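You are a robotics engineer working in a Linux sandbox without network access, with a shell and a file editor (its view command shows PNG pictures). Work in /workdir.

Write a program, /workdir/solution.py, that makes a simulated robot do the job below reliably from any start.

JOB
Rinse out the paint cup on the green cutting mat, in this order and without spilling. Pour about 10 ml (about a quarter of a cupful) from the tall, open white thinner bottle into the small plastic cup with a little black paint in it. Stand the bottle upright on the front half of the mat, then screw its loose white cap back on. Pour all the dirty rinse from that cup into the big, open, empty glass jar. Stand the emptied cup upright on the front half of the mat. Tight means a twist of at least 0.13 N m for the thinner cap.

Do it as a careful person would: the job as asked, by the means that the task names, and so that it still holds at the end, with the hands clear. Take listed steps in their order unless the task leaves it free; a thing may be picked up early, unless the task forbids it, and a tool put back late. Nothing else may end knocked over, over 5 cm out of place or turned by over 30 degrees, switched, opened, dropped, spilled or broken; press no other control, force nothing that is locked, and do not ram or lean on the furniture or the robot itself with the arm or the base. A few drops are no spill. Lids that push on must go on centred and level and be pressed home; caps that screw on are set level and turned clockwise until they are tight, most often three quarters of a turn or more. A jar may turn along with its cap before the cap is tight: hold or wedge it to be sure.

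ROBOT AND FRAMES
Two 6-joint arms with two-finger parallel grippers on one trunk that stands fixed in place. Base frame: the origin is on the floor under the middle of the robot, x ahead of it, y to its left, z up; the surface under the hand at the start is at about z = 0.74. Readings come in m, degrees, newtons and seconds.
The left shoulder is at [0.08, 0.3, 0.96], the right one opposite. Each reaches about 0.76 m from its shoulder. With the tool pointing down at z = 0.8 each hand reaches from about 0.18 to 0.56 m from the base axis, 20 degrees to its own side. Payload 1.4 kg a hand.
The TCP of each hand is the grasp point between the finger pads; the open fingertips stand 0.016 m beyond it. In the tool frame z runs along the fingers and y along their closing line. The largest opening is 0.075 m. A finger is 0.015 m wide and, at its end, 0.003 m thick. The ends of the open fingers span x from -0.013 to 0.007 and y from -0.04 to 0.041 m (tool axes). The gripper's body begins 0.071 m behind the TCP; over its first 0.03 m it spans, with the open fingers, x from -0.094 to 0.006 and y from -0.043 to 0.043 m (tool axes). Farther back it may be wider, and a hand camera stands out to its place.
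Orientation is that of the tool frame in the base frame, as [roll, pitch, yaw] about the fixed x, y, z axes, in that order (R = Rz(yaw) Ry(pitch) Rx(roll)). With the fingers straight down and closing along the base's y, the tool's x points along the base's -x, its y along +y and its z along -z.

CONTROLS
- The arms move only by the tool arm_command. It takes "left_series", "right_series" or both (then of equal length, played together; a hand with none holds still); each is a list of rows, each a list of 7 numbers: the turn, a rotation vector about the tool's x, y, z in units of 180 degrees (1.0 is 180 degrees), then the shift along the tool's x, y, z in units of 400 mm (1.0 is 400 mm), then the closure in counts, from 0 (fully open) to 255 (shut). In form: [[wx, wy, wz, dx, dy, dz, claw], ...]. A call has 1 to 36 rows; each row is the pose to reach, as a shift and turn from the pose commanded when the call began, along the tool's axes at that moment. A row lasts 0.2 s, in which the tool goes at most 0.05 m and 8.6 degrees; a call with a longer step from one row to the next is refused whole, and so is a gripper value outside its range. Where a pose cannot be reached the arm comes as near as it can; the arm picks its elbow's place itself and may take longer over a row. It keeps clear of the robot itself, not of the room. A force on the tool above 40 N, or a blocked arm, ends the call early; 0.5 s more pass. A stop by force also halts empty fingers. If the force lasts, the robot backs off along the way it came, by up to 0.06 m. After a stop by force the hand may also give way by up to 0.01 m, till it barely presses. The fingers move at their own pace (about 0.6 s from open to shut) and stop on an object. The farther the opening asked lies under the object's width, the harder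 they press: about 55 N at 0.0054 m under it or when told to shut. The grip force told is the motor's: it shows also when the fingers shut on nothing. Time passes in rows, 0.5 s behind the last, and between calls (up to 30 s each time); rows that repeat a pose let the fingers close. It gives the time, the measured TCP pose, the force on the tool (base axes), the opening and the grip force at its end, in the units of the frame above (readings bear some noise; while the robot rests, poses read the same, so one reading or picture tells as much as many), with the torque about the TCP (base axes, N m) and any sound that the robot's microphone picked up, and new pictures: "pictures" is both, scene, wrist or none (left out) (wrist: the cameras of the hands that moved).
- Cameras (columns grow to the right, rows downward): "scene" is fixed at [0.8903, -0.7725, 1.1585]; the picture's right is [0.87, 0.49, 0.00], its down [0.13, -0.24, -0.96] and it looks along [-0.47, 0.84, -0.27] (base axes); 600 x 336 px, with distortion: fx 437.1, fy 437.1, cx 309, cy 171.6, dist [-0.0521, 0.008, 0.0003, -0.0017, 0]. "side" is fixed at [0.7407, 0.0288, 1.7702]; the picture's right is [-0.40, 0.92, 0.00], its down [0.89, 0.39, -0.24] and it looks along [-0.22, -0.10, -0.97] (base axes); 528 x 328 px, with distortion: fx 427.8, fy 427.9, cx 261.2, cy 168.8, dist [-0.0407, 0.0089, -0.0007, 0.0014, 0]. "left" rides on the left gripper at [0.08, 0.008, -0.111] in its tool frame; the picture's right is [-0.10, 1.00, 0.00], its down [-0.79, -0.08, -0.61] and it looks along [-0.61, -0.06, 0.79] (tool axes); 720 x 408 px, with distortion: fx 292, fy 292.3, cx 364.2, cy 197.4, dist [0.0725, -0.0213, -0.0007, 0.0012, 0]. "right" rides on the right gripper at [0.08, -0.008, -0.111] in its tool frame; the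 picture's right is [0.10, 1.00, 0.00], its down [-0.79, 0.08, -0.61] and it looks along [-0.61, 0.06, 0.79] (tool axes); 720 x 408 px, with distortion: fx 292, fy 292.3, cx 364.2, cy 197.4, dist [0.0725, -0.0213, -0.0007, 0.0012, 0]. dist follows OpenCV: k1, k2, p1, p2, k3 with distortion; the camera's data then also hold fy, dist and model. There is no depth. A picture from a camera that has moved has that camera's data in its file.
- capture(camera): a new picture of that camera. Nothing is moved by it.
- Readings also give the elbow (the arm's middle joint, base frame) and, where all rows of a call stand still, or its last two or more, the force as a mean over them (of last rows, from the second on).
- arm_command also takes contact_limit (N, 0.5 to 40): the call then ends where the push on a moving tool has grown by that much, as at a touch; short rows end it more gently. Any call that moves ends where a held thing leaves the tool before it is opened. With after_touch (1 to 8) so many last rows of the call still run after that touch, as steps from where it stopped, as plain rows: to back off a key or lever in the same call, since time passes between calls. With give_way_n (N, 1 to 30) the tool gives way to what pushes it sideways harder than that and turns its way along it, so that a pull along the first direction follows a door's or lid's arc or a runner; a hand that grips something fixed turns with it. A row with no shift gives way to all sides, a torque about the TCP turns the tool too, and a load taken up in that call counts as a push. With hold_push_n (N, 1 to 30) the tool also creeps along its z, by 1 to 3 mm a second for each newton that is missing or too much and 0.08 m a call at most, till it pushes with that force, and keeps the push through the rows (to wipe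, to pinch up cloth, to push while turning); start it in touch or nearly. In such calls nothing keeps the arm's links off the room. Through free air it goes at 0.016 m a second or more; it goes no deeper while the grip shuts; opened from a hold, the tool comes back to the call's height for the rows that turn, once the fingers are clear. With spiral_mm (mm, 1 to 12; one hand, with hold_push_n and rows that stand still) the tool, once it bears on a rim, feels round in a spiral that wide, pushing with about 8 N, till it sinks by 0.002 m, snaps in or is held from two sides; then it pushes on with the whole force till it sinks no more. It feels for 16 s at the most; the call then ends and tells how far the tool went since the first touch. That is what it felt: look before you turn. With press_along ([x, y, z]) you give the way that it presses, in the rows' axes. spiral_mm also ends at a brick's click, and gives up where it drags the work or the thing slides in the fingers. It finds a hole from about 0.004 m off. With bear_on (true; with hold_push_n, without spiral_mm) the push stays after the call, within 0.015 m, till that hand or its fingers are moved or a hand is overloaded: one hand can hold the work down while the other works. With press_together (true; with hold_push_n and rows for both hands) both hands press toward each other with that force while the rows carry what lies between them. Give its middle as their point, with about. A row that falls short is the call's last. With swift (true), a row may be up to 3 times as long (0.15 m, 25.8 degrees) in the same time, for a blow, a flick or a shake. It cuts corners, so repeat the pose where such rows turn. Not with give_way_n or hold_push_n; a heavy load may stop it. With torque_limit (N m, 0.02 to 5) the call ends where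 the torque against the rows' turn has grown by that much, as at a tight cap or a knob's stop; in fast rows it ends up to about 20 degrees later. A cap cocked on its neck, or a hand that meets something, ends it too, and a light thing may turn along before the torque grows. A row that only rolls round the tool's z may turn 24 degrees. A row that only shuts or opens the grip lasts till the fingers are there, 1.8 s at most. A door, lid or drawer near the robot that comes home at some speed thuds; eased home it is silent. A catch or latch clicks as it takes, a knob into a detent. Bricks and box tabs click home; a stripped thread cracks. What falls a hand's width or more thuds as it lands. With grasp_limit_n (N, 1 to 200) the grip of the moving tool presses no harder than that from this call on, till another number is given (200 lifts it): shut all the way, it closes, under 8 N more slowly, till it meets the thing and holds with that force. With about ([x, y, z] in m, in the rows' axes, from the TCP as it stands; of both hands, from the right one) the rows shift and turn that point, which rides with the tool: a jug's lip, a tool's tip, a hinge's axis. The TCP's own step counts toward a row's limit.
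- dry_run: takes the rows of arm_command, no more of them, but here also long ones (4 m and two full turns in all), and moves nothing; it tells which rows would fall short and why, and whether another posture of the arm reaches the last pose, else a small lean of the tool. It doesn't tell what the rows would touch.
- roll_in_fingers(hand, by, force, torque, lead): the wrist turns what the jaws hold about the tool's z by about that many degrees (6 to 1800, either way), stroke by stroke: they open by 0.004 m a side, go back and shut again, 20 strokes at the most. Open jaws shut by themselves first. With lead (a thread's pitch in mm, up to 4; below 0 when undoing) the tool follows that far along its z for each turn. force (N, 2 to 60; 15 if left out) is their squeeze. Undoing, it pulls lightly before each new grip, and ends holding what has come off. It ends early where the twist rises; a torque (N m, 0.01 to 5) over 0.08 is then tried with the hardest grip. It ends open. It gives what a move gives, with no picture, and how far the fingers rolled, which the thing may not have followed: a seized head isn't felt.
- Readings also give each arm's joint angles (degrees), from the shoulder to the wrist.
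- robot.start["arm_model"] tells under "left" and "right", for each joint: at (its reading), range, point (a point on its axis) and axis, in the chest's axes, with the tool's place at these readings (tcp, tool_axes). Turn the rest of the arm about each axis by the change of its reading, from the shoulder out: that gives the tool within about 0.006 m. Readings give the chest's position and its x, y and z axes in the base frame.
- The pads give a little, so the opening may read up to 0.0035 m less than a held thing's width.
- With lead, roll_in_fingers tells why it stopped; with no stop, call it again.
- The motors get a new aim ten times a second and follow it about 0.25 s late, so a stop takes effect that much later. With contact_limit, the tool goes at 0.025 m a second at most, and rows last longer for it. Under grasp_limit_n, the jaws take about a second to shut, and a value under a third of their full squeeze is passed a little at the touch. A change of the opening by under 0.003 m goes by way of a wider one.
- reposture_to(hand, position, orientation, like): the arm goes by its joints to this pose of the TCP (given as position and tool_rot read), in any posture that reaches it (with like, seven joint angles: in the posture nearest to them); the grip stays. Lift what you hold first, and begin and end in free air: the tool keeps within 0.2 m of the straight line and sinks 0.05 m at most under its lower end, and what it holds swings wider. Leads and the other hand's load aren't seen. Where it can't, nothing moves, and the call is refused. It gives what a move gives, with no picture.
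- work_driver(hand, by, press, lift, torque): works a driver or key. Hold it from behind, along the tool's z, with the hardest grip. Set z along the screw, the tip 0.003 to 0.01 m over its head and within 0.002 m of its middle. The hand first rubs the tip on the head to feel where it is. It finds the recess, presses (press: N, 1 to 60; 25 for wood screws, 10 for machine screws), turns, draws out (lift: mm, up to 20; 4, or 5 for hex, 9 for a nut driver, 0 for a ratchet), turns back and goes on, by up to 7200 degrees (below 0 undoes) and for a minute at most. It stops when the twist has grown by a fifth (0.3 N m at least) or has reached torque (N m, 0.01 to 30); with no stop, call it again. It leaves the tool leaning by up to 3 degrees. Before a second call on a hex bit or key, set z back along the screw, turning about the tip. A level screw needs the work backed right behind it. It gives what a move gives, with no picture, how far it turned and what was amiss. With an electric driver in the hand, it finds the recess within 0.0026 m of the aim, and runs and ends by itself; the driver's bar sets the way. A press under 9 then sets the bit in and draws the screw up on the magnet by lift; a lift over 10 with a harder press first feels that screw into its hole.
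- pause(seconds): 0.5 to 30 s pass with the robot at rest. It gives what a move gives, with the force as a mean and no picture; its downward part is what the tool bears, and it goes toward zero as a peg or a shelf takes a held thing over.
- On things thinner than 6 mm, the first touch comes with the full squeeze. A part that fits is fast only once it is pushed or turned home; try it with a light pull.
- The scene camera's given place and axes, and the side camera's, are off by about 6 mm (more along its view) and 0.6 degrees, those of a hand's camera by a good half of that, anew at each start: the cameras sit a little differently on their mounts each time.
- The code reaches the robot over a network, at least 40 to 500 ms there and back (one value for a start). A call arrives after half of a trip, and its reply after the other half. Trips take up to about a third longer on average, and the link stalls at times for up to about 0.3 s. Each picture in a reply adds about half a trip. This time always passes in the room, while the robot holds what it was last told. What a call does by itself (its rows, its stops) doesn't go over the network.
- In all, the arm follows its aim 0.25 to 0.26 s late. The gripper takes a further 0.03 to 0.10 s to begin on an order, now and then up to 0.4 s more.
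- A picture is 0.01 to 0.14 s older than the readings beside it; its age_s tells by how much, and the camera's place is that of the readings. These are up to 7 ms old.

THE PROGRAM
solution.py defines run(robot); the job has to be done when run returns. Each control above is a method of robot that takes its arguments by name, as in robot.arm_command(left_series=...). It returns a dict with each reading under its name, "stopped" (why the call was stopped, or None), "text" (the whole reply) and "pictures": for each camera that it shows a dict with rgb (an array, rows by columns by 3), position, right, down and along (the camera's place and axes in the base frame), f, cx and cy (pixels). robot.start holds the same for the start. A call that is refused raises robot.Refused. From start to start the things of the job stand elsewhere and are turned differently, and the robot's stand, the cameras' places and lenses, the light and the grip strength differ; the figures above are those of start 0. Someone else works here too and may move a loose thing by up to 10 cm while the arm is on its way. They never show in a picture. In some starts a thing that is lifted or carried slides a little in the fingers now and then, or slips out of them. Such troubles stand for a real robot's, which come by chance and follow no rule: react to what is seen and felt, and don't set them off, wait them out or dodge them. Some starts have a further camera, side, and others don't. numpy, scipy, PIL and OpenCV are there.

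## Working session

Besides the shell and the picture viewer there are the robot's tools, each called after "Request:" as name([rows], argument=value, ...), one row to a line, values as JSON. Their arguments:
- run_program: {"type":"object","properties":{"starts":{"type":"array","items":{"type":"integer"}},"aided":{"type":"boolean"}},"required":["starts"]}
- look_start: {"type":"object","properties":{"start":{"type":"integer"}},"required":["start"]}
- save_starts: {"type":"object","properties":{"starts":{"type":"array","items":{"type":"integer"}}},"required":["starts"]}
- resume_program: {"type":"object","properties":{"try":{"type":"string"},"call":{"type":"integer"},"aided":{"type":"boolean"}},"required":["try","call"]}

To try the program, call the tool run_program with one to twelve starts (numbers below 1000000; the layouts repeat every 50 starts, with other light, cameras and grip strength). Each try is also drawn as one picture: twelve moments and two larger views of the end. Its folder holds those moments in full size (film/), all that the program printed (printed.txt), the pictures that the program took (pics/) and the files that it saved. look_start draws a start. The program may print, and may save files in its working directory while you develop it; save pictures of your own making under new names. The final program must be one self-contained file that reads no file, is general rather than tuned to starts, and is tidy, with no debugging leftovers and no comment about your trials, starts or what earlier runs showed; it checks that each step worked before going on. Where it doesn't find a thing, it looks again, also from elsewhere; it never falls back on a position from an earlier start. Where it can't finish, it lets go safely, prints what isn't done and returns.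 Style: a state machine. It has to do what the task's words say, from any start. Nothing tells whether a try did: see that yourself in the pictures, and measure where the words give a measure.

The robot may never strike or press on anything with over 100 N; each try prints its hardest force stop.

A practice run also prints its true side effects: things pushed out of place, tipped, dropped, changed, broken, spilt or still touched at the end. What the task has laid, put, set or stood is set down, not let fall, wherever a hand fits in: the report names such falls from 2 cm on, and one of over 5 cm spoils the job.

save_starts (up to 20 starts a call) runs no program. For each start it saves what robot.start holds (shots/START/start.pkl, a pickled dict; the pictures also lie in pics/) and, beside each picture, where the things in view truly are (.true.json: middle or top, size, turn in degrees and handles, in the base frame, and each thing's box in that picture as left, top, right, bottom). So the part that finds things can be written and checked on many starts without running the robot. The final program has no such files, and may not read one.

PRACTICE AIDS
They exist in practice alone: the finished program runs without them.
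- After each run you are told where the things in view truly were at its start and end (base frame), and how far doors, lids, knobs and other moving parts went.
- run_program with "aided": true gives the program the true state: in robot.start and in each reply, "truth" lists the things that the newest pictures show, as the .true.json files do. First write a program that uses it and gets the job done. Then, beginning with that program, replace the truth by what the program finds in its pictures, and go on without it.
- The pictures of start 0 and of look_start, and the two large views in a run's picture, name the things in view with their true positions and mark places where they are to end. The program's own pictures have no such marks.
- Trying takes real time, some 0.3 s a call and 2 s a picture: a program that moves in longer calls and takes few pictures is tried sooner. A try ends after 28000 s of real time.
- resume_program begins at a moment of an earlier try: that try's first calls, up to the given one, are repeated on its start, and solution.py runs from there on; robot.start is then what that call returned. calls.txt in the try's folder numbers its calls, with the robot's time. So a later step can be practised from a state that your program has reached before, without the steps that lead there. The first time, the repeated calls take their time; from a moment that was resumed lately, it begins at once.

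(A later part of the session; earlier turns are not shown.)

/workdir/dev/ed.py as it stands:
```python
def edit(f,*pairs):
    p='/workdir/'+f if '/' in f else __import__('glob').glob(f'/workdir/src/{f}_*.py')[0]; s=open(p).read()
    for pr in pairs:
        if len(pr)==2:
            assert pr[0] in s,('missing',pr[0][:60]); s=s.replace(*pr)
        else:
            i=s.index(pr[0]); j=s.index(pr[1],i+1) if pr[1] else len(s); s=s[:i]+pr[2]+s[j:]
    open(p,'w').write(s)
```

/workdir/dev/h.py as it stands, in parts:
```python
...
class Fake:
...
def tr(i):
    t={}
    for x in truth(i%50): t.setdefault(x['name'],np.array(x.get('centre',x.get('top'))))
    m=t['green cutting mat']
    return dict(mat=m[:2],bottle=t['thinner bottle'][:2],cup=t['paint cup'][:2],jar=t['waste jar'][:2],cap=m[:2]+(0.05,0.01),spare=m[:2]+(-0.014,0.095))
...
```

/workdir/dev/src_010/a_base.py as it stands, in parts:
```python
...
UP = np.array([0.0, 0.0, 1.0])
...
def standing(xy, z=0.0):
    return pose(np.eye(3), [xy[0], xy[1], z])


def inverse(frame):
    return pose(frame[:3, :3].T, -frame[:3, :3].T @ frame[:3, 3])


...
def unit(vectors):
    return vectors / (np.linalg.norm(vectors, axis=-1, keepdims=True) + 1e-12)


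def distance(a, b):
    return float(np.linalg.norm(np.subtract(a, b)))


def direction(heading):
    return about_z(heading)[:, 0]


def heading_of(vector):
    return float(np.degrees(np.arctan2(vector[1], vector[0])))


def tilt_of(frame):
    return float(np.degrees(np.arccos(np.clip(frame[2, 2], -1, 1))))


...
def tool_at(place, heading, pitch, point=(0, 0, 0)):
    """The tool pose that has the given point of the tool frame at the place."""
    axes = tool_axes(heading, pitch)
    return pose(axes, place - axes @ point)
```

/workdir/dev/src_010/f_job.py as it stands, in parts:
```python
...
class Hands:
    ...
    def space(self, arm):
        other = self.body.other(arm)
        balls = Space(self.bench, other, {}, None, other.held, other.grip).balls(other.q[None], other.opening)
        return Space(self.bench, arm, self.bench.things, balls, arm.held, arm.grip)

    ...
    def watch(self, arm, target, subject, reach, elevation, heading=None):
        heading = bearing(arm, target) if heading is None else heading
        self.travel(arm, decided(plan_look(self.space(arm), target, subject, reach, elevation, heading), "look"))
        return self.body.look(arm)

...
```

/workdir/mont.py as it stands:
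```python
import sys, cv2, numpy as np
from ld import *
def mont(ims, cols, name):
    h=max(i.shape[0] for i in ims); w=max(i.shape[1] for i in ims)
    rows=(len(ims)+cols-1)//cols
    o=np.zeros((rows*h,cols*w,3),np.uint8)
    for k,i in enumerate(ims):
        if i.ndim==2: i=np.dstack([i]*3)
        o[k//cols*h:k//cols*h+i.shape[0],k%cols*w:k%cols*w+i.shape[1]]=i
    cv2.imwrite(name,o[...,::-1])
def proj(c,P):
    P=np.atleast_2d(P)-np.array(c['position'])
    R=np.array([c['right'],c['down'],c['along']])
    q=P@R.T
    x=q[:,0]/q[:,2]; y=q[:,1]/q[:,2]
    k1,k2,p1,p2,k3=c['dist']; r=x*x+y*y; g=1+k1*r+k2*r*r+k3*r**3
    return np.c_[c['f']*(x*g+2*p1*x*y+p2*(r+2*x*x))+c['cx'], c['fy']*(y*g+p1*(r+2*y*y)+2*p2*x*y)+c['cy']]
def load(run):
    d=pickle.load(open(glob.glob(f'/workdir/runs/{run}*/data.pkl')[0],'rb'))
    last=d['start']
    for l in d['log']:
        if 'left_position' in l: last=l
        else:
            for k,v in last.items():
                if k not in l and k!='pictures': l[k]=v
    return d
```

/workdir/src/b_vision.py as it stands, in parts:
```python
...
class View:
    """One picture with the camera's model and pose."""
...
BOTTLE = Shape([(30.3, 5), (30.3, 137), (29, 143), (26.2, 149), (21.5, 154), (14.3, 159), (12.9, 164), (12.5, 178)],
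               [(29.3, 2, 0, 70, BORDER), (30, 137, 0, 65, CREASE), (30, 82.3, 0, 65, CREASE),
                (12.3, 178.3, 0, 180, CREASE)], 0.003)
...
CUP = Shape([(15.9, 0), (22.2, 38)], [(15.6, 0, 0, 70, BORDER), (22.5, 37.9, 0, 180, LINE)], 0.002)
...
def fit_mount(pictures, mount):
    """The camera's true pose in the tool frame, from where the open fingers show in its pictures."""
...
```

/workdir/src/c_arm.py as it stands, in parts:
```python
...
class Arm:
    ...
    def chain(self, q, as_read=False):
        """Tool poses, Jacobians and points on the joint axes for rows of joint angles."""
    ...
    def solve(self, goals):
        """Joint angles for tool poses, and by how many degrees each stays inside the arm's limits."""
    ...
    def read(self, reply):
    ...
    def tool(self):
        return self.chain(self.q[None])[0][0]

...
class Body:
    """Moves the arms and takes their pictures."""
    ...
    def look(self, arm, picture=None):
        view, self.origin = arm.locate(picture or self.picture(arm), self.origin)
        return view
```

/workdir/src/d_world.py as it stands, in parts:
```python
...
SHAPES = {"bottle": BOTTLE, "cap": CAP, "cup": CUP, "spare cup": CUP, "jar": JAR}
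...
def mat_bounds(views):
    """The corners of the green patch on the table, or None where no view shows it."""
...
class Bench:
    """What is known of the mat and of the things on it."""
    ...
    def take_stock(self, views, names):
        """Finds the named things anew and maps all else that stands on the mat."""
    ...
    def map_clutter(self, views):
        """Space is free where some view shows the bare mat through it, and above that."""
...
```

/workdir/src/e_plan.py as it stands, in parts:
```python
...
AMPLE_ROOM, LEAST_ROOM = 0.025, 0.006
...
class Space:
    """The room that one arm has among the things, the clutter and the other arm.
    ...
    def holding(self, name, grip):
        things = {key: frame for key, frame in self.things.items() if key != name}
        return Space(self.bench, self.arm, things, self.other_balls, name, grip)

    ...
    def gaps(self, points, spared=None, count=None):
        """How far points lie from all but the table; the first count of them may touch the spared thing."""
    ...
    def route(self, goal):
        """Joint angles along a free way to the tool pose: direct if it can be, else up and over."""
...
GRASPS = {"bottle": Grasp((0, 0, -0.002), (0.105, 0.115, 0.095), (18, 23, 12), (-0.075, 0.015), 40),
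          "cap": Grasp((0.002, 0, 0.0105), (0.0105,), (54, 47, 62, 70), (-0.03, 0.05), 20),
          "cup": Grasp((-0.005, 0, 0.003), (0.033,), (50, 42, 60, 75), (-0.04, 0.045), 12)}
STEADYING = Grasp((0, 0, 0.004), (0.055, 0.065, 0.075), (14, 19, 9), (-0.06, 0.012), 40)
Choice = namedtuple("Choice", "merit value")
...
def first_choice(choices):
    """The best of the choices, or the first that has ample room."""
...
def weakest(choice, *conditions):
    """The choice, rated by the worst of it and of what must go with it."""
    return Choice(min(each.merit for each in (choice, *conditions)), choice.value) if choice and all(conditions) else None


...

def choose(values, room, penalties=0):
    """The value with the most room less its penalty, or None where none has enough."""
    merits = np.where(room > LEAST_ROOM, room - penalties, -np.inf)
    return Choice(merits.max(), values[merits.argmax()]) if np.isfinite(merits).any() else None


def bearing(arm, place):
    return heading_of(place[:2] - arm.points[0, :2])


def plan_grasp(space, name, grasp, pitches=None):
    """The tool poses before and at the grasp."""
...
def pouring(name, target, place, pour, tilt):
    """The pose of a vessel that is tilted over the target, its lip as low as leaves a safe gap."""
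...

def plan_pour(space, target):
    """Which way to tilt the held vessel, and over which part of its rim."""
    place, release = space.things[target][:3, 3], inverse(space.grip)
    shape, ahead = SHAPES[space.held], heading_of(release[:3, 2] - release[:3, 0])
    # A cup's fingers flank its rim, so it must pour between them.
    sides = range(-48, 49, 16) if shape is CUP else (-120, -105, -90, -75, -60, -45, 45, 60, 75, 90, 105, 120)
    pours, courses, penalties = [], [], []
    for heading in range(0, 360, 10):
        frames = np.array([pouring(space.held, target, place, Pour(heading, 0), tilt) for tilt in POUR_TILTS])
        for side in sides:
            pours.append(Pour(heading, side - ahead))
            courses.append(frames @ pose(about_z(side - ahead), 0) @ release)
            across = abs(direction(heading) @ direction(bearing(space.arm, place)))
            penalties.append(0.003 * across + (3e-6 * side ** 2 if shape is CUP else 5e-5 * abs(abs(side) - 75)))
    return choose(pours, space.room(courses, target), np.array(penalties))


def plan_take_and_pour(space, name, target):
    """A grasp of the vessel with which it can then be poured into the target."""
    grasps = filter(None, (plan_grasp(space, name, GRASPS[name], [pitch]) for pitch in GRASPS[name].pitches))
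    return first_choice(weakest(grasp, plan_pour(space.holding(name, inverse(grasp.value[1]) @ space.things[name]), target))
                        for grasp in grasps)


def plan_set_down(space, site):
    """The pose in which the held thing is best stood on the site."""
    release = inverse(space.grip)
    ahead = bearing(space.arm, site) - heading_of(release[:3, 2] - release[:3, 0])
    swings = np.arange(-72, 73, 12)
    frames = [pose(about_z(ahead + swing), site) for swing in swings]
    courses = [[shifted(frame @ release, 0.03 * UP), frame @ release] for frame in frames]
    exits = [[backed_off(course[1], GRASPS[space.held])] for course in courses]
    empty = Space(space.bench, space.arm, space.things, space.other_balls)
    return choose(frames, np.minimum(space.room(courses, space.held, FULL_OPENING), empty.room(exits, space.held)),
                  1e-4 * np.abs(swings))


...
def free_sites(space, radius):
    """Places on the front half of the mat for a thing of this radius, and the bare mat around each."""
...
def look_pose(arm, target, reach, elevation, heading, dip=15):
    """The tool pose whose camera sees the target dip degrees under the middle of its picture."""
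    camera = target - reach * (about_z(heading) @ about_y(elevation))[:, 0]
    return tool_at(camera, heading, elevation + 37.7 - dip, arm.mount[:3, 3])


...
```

```bash
cd /workdir && cat > /tmp/e.py <<'E'
import sys; sys.path.insert(0,'/workdir/dev')
from ed import edit
edit('a',('import itertools','import heapq\nimport itertools'))
edit('d',
('- CUP.radius) > 0.0035)','- CUP.radius) > 0.004)'),
('    return float(1e6','\n\nclass Bench','''    merit = np.cumsum(votes.sum(1))
    count = int(np.average(np.arange(len(levels)), weights=np.exp((merit - merit.max()) / 6)))
    return float(1e6 * np.pi * step * (radii[:count] ** 2).sum())
'''))
edit('e',
('    def route(self, goal):','    def route(self, goal, least_height=0.0):'),
('np.arange(0, 0.4, 0.02)), key=sum)','np.arange(least_height, 0.42, 0.02)), key=sum)'),
('    def balls(self, q, opening=None):','''    def beside(self, other_balls):
        return Space(self.bench, self.arm, self.things, other_balls, self.held, self.grip)

    def sweep(self, tools, opening=None):
        """Balls that cover the arm in all of these poses."""
        centres, radii = self.balls(self.arm.solve(tools)[0], opening)
        return centres.reshape(1, -1, 3), np.tile(radii, len(centres))

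    def balls(self, q, opening=None):'''),
('AMPLE_ROOM, LEAST_ROOM = 0.025, 0.006','AMPLE_ROOM, GOOD_ROOM, LEAST_ROOM = 0.025, 0.018, 0.006'),
('best.merit > 0.75 * AMPLE_ROOM','best.merit >= GOOD_ROOM'),
('first that has ample room','first that has good room'),
('''            penalties.append(0.003 * across + (3e-6 * side ** 2 if shape is CUP else 5e-5 * abs(abs(side) - 75)))
''','''            averted = max(0, 0.4 - direction(heading) @ to_other_arm)
            penalties.append(0.003 * across + (3e-6 * side ** 2 if shape is CUP
                                               else 5e-5 * abs(abs(side) - 75) + 0.012 * averted))
'''),
('    pours, courses, penalties = [], [], []\n','    to_other_arm = unit((space.arm.points[0] * (1, -1, 1) - place) * (1, 1, 0))\n    pours, courses, penalties = [], [], []\n'),
('''(vessel.height + 0.012, vessel.height, 0.014))
''','''(vessel.height + 0.012, vessel.height, 0.014))
    floor = np.maximum(floor, np.interp(tilt, (READY_TILT, 70), (CARRY_HEIGHT, 0)))
'''),
('POUR_TILTS = ','CARRY_HEIGHT = 0.05\nREADY_TILT = 45\nPOUR_TILTS = '),
('CAP_SEAT = ','def look_pose','''def plan_site(space, *prospects):
    """Where to stand the held thing. Each prospect plans a later step for the things as they then stand."""
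    def test(stage, frame):
        if stage == 0:
            return plan_set_down(space, frame[:3, 3])
        return weakest(Choice(1, frame), prospects[stage - 1]({**space.things, space.held: frame}))

    # Best first: a site is only tested further while no other promises more.
    queue = [(-min(spare - 0.003, GOOD_ROOM), 0, distance(site, space.arm.tool[:3, 3]), rank, standing(site))
             for rank, (site, spare) in enumerate(zip(*free_sites(space, SHAPES[space.held].radius)))]
    heapq.heapify(queue)
    while queue:
        bound, passed, way, rank, frame = heapq.heappop(queue)
        if -passed > len(prospects):
            return Choice(-bound, frame)
        if choice := test(-passed, frame):
            heapq.heappush(queue, (max(bound, -choice.merit), passed - 1, way, rank, choice.value))
    return None


# Heights of the cap's lower edge when it hovers over the neck, is set on it and is screwed home.
CAP_HOVER, CAP_SET, CAP_HOME = 0.195, 0.169, 0.166
STROKE = 60
Capping = namedtuple("Capping", "arm pitch heading hold")


def stroke_pose(place, heading, pitch, lift=0.0):
    return tool_at(place + (CAP_HOME + 0.0065 + lift) * UP, heading, pitch, GRASPS["cap"].point)


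def plan_capping(space, holder, pitches):
    """For each pitch, the heading at which the strokes begin, and the other arm's low grasp of the bottle."""
    steadying = Space(space.bench, holder, space.things)
    hold = plan_grasp(steadying, "bottle", STEADYING)
    place, swings = space.things["bottle"][:3, 3], np.arange(-48, 49, 8)
    headings = bearing(space.arm, place) + STROKE / 2 + swings
    for pitch in pitches if hold else ():
        courses = [[stroke_pose(place, heading - turn, pitch, lift)
                    for turn, lift in ((0, 0.04), (STROKE, 0.04), (STROKE / 2, 0), (0, 0), (STROKE, 0))]
                   for heading in headings]
        room = space.beside(steadying.sweep(hold.value.tool, 2 * BOTTLE.radius)).room(courses, "bottle", 0.05)
        yield weakest(choose([Capping(space.arm, pitch, heading, hold.value) for heading in headings],
                             room, 1e-4 * np.abs(swings)), hold)


def plan_take_cap(space, holder):
    """A grasp of the cap with which it can be screwed on while the other arm steadies the bottle."""
    grasp = GRASPS["cap"]
    return first_choice(weakest(plan_grasp(space, "cap", grasp, [capping.value.pitch]), capping)
                        for capping in filter(None, plan_capping(space, holder, grasp.pitches)))


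'''),
('Choice = namedtuple','Reach = namedtuple("Reach", "arm before tool")\nChoice = namedtuple'),
('choose([course[::2] for course in courses], space.room','choose([Reach(space.arm, *course[::2]) for course in courses], space.room'),
('inverse(grasp.value[1])','inverse(grasp.value.tool)'),
('def plan_look(',None,'''def plan_look(space, target, subject, reach, elevation, heading, passing=None):
    """A pose, near the one asked for, from which the camera has a free sight of the target.

    The pose also keeps clear of the balls in passing, which may block the sight.
    """
    options = np.array(list(itertools.product((1, 1.15, 1.3, 1.5, 1.75, 2), (0, -16, -8, 8, 16),
                                              range(-60, 61, 15), (15, 24))))
    tools = np.array([look_pose(space.arm, target, reach * further, elevation + higher, heading + aside, dip)
                      for further, higher, aside, dip in options])
    sight = np.linspace(target, (tools @ space.arm.mount)[:, :3, 3], 30, axis=1)[:, 3:]
    room = np.minimum(space.beside(passing or space.other_balls).room(tools[:, None]),
                      space.gaps(sight, subject).min(1) - 0.008)
    return choose(tools, room, np.abs(options - (1, 0, 0, 15)) @ (0.012, 2e-4, 1e-4, 1e-4))


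def plan_watch(space, pourer, pour):
    """Where the free hand sees into the cup while the bottle is poured; pourer is the other hand's space."""
    place = space.things["cup"][:3, 3]
    tools = np.array([pouring("bottle", "cup", place, pour, tilt) for tilt in range(READY_TILT, 100, 9)]) @ inverse(pourer.grip)
    return plan_look(space.beside(pourer.sweep(tools[-3:])), place + 0.012 * UP, "cup", 0.22, 56, pour.heading + 180,
                     pourer.sweep(tools))


def rest_pose(arm, middle):
    """Drawn back to the arm's own side, with the camera on the mat."""
    camera = arm.points[0] * (1, 1, 0) + (0.14, 0.13 * np.sign(arm.points[0, 1]), 0.37)
    return tool_at(camera, heading_of(middle - camera), 58, arm.mount[:3, 3])
'''))
E
python3 /tmp/e.py; cat > dev/p1.py <<'E'
from h import *
import copy
def survey2(i):
    d=pickle.load(open(f'/workdir/runs/007_start{i}/data.pkl','rb')); b=Body(Fake(d['start'])); views=[]
    for arm in b.arms:
        arm.mount=fit_mount([r['pictures'][arm.side] for r in d['replies']],inverse(arm.chain(arm.reading[None],True)[0][0])@View(d['start']['pictures'][arm.side]).pose)
        for r in d['replies']: arm.read(r); views.append(b.look(arm,r['pictures'][arm.side]))
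    return b,views
b,views=survey2(8); T8=tr(8); lo,hi=mat_bounds(views)
B=Bench(lo,hi); B.take_stock(views,list(SHAPES)); B.map_clutter(views); off=B.things['cup'][:2,3]-T8['cup']
def layout(i):
    T=tr(i); sh=T['mat']-T8['mat']-off; c=copy.copy(B); c.low=lo+sh; c.high=hi+sh; c.corner=B.corner+np.r_[sh,0]
    c.things={n:standing(T[n.split()[0]]) for n in SHAPES}; return c,T
for a in b.arms: a.terms[:]=0; a.reading=a.home
def m(c): return '  - ' if c is None else f'{c.merit*1000:4.0f}'
if __name__=='__main__':
  for i in range(0,50,2):
    c,T=layout(i); t=time.time(); L,R=(Space(c,a,c.things) for a in b.arms)
    if i<6:
        for a in b.arms: p=rest_pose(a,np.r_[T['mat'],0]); q,mg=a.solve(p); print(p[:3,3].round(2),np.degrees(q).round(),mg)
    g=plan_take_and_pour(L,'bottle','cup'); H=L.holding('bottle',inverse(g.value.tool)@c.things['bottle'])
    p=plan_pour(H,'cup').value; w=plan_watch(Space(c,b.right,H.things),H,p)
    if w: ray=c.things['cup'][:3,3]+0.012*UP-(w.value@b.right.mount)[:3,3]
    print(i,T['mat'],'bottle',m(g),p.heading,round(p.spin+heading_of(g.value.tool[:3,2])),'watch',m(w),w and (round(float(np.linalg.norm(ray)),2),round(np.degrees(np.arcsin(-unit(ray)[2]))),round(heading_of(ray))),round(time.time()-t,1))
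E
cd dev && python3 p1.py
```

```text
[0.27 0.32 0.32] [[-19. -18. 101.  86.  60. -69.]] [1.91061605]
[ 0.29 -0.34  0.32] [[-21. -16. 100.  79.  62. -57.]] [9.28433116]
0 [ 0.59 -0.1 ] bottle   18 250 45 watch   13 (0.39, 40, 70) 0.6
[0.26 0.32 0.32] [[-18. -18. 101.  88.  59. -73.]] [-1.]
[ 0.29 -0.33  0.32] [[-20. -16. 101.  81.  61. -61.]] [7.24265086]
2 [ 0.54 -0.1 ] bottle   21 260 45 watch    9 (0.33, 48, 80) 0.3
[0.26 0.32 0.32] [[-18. -18. 101.  88.  59. -73.]] [-1.]
[ 0.29 -0.33  0.32] [[-20. -16. 101.  81.  61. -61.]] [7.24265086]
4 [ 0.54 -0.1 ] bottle   20 250 45 watch   16 (0.29, 40, 85) 0.3
6 [ 0.54 -0.1 ] bottle   21 260 45 watch    9 (0.33, 48, 80) 0.3
8 [ 0.49 -0.1 ] bottle   21 240 45 watch   15 (0.29, 40, 90) 0.3
10 [ 0.49 -0.1 ] bottle   22 260 45 watch    9 (0.33, 48, 80) 0.3
12 [ 0.54 -0.15] bottle   22 260 45 watch    5 (0.33, 48, 80) 0.3
14 [ 0.49 -0.1 ] bottle   20 240 45 watch   15 (0.29, 40, 90) 0.3
16 [ 0.54 -0.1 ] bottle   21 260 45 watch    9 (0.33, 48, 80) 0.3
18 [ 0.54 -0.1 ] bottle   20 260 45 watch    9 (0.33, 48, 80) 0.3
20 [ 0.49 -0.15] bottle   23 270 60 watch   17 (0.29, 40, 105) 0.3
22 [ 0.54 -0.1 ] bottle   20 250 60 watch   17 (0.29, 40, 70) 0.3
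24 [ 0.49 -0.05] bottle   22 270 45 watch   12 (0.39, 40, 90) 0.3
26 [ 0.54 -0.05] bottle   22 280 45 watch   -7 (0.39, 40, 85) 0.4
28 [ 0.49 -0.1 ] bottle   21 280 45 watch   12 (0.33, 40, 100) 0.3
30 [ 0.54 -0.1 ] bottle   18 280 45 watch    2 (0.39, 40, 85) 0.3
32 [ 0.54 -0.1 ] bottle   21 260 45 watch    9 (0.33, 48, 80) 0.3
34 [ 0.54 -0.1 ] bottle   24 250 60 watch   16 (0.29, 40, 85) 0.3
36 [ 0.59 -0.15] bottle   23 250 45 watch   13 (0.39, 40, 70) 0.3
38 [ 0.54 -0.05] bottle   19 290 45 watch   -  None 0.3
40 [ 0.54 -0.05] bottle   20 250 45 watch   13 (0.39, 40, 70) 0.3
42 [ 0.54 -0.1 ] bottle   21 260 45 watch    9 (0.33, 48, 80) 0.3
44 [ 0.49 -0.1 ] bottle   24 260 60 watch   17 (0.29, 40, 80) 0.3
46 [ 0.49 -0.15] bottle   21 240 60 watch   17 (0.29, 40, 75) 0.3
48 [ 0.54 -0.15] bottle   21 240 45 watch   15 (0.29, 40, 90) 0.3
```

```bash
cd /workdir && cat > /tmp/e.py <<'E'
import sys; sys.path.insert(0,'/workdir/dev')
from ed import edit
edit('e',
('(0.14, 0.13 * np.sign(arm.points[0, 1]), 0.37)','(0.16, 0.11 * np.sign(arm.points[0, 1]), 0.35)'),('middle - camera), 58,','middle - camera), 50,'),
('def choose(','def bearing','''def ranked(values, room, penalties):
    """The values that have enough room, by their room less their penalty."""
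    merits = room - penalties
    return [Choice(merits[k], values[k]) for k in np.argsort(-merits) if room[k] > LEAST_ROOM]


def choose(values, room, penalties):
    return first_choice(ranked(values, room, penalties))


'''),
('def plan_pour(space, target):\n    """Which way to tilt the held vessel, and over which part of its rim."""','def plan_pours(space, target):\n    """Ways to pour from the held vessel: which way to tilt it, and over which part of its rim."""'),
('    to_other_arm = unit((space.arm.points[0] * (1, -1, 1) - place) * (1, 1, 0))\n',''),
('            averted = max','def plan_set_down','''            penalties.append(0.003 * across + (3e-6 * side ** 2 if shape is CUP else 5e-5 * abs(abs(side) - 75)))
    return ranked(pours, space.room(courses, target), np.array(penalties))


def plan_pour(space, target, other):
    """The best way to pour; from the bottle, it must be one that the other arm can watch."""
    pours = plan_pours(space, target)
    if space.held == "cup":
        return first_choice(pours)
    watching = Space(space.bench, other, space.things)
    return first_choice(weakest(pour, plan_watch(watching, space, pour.value)) for pour in pours[:30])


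def plan_take_and_pour(space, name, target, other):
    """A grasp of the vessel with which it can then be poured into the target."""
    def with_pour(grasp):
        holding = space.holding(name, inverse(grasp.value.tool) @ space.things[name])
        return weakest(grasp, plan_pour(holding, target, other))

    grasps = (plan_grasp(space, name, GRASPS[name], [pitch]) for pitch in GRASPS[name].pitches)
    return first_choice(map(with_pour, filter(None, grasps)))


'''),
('"cup", 0.22, 56, pour','"cup", 0.24, 54, pour'))
edit('dev/p1.py',("'bottle','cup')","'bottle','cup',b.right)"),("plan_pour(H,'cup')","plan_pour(H,'cup',b.right)"),("if i<6","if i<3"),("m(g),p.heading","m(g),round(tilt_of(g.value.tool)-90),round(g.value.tool[2,3],3),p.heading"))
E
python3 /tmp/e.py; cd dev && python3 p1.py
```

```text
[0.29 0.29 0.32] [[-16. -19. 104.  78.  53. -65.]] [9.78307504]
[ 0.32 -0.32  0.32] [[-18. -18. 105.  69.  57. -50.]] [19.22564168]
0 [ 0.59 -0.1 ] bottle   16 18 0.114 250 45 watch   16 (0.36, 38, 70) 8.1
[0.28 0.29 0.32] [[-16. -19. 104.  81.  52. -69.]] [6.80797311]
[ 0.31 -0.31  0.32] [[-17. -18. 105.  71.  56. -55.]] [16.63582829]
2 [ 0.54 -0.1 ] bottle   16 12 0.115 240 45 watch   16 (0.36, 46, 60) 10.5
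4 [ 0.54 -0.1 ] bottle   17 18 0.104 240 45 watch   17 (0.28, 38, 75) 10.9
6 [ 0.54 -0.1 ] bottle   16 12 0.115 240 45 watch   16 (0.36, 46, 60) 10.6
8 [ 0.49 -0.1 ] bottle   18 18 0.114 240 60 watch   18 (0.31, 38, 60) 1.2
10 [ 0.49 -0.1 ] bottle   16 12 0.115 230 45 watch   17 (0.36, 46, 50) 11.9
12 [ 0.54 -0.15] bottle   15 18 0.104 230 45 watch   15 (0.36, 46, 50) 10.6
14 [ 0.49 -0.1 ] bottle   18 18 0.114 240 60 watch   18 (0.31, 46, 75) 3.6
16 [ 0.54 -0.1 ] bottle   16 12 0.115 240 45 watch   16 (0.36, 46, 60) 10.3
18 [ 0.54 -0.1 ] bottle   16 12 0.115 240 45 watch   16 (0.36, 46, 60) 10.2
20 [ 0.49 -0.15] bottle   19 18 0.104 270 60 watch   19 (0.28, 38, 105) 0.6
22 [ 0.54 -0.1 ] bottle   19 18 0.104 250 60 watch   19 (0.28, 38, 85) 0.5
24 [ 0.49 -0.05] bottle   18 18 0.114 260 60 watch   18 (0.31, 38, 80) 0.7
26 [ 0.54 -0.05] bottle   16 18 0.104 250 45 watch   16 (0.36, 46, 70) 10.1
28 [ 0.49 -0.1 ] bottle   18 12 0.115 250 45 watch   18 (0.31, 46, 85) 11.3
30 [ 0.54 -0.1 ] bottle   18 12 0.115 240 45 watch   18 (0.31, 46, 75) 10.7
32 [ 0.54 -0.1 ] bottle   16 12 0.115 240 45 watch   16 (0.36, 46, 60) 10.0
34 [ 0.54 -0.1 ] bottle   18 18 0.114 250 60 watch   18 (0.31, 38, 70) 0.5
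36 [ 0.59 -0.15] bottle   18 18 0.114 250 60 watch   18 (0.31, 38, 70) 1.1
38 [ 0.54 -0.05] bottle   17 12 0.115 250 45 watch   17 (0.36, 46, 70) 10.0
40 [ 0.54 -0.05] bottle   18 18 0.104 250 60 watch   18 (0.31, 38, 70) 10.0
42 [ 0.54 -0.1 ] bottle   16 12 0.115 240 45 watch   16 (0.36, 46, 60) 9.7
44 [ 0.49 -0.1 ] bottle   19 18 0.104 260 60 watch   19 (0.28, 38, 95) 0.5
46 [ 0.49 -0.15] bottle   19 18 0.104 240 60 watch   19 (0.28, 38, 75) 0.5
48 [ 0.54 -0.15] bottle   18 12 0.115 240 60 watch   19 (0.28, 38, 60) 6.1
```

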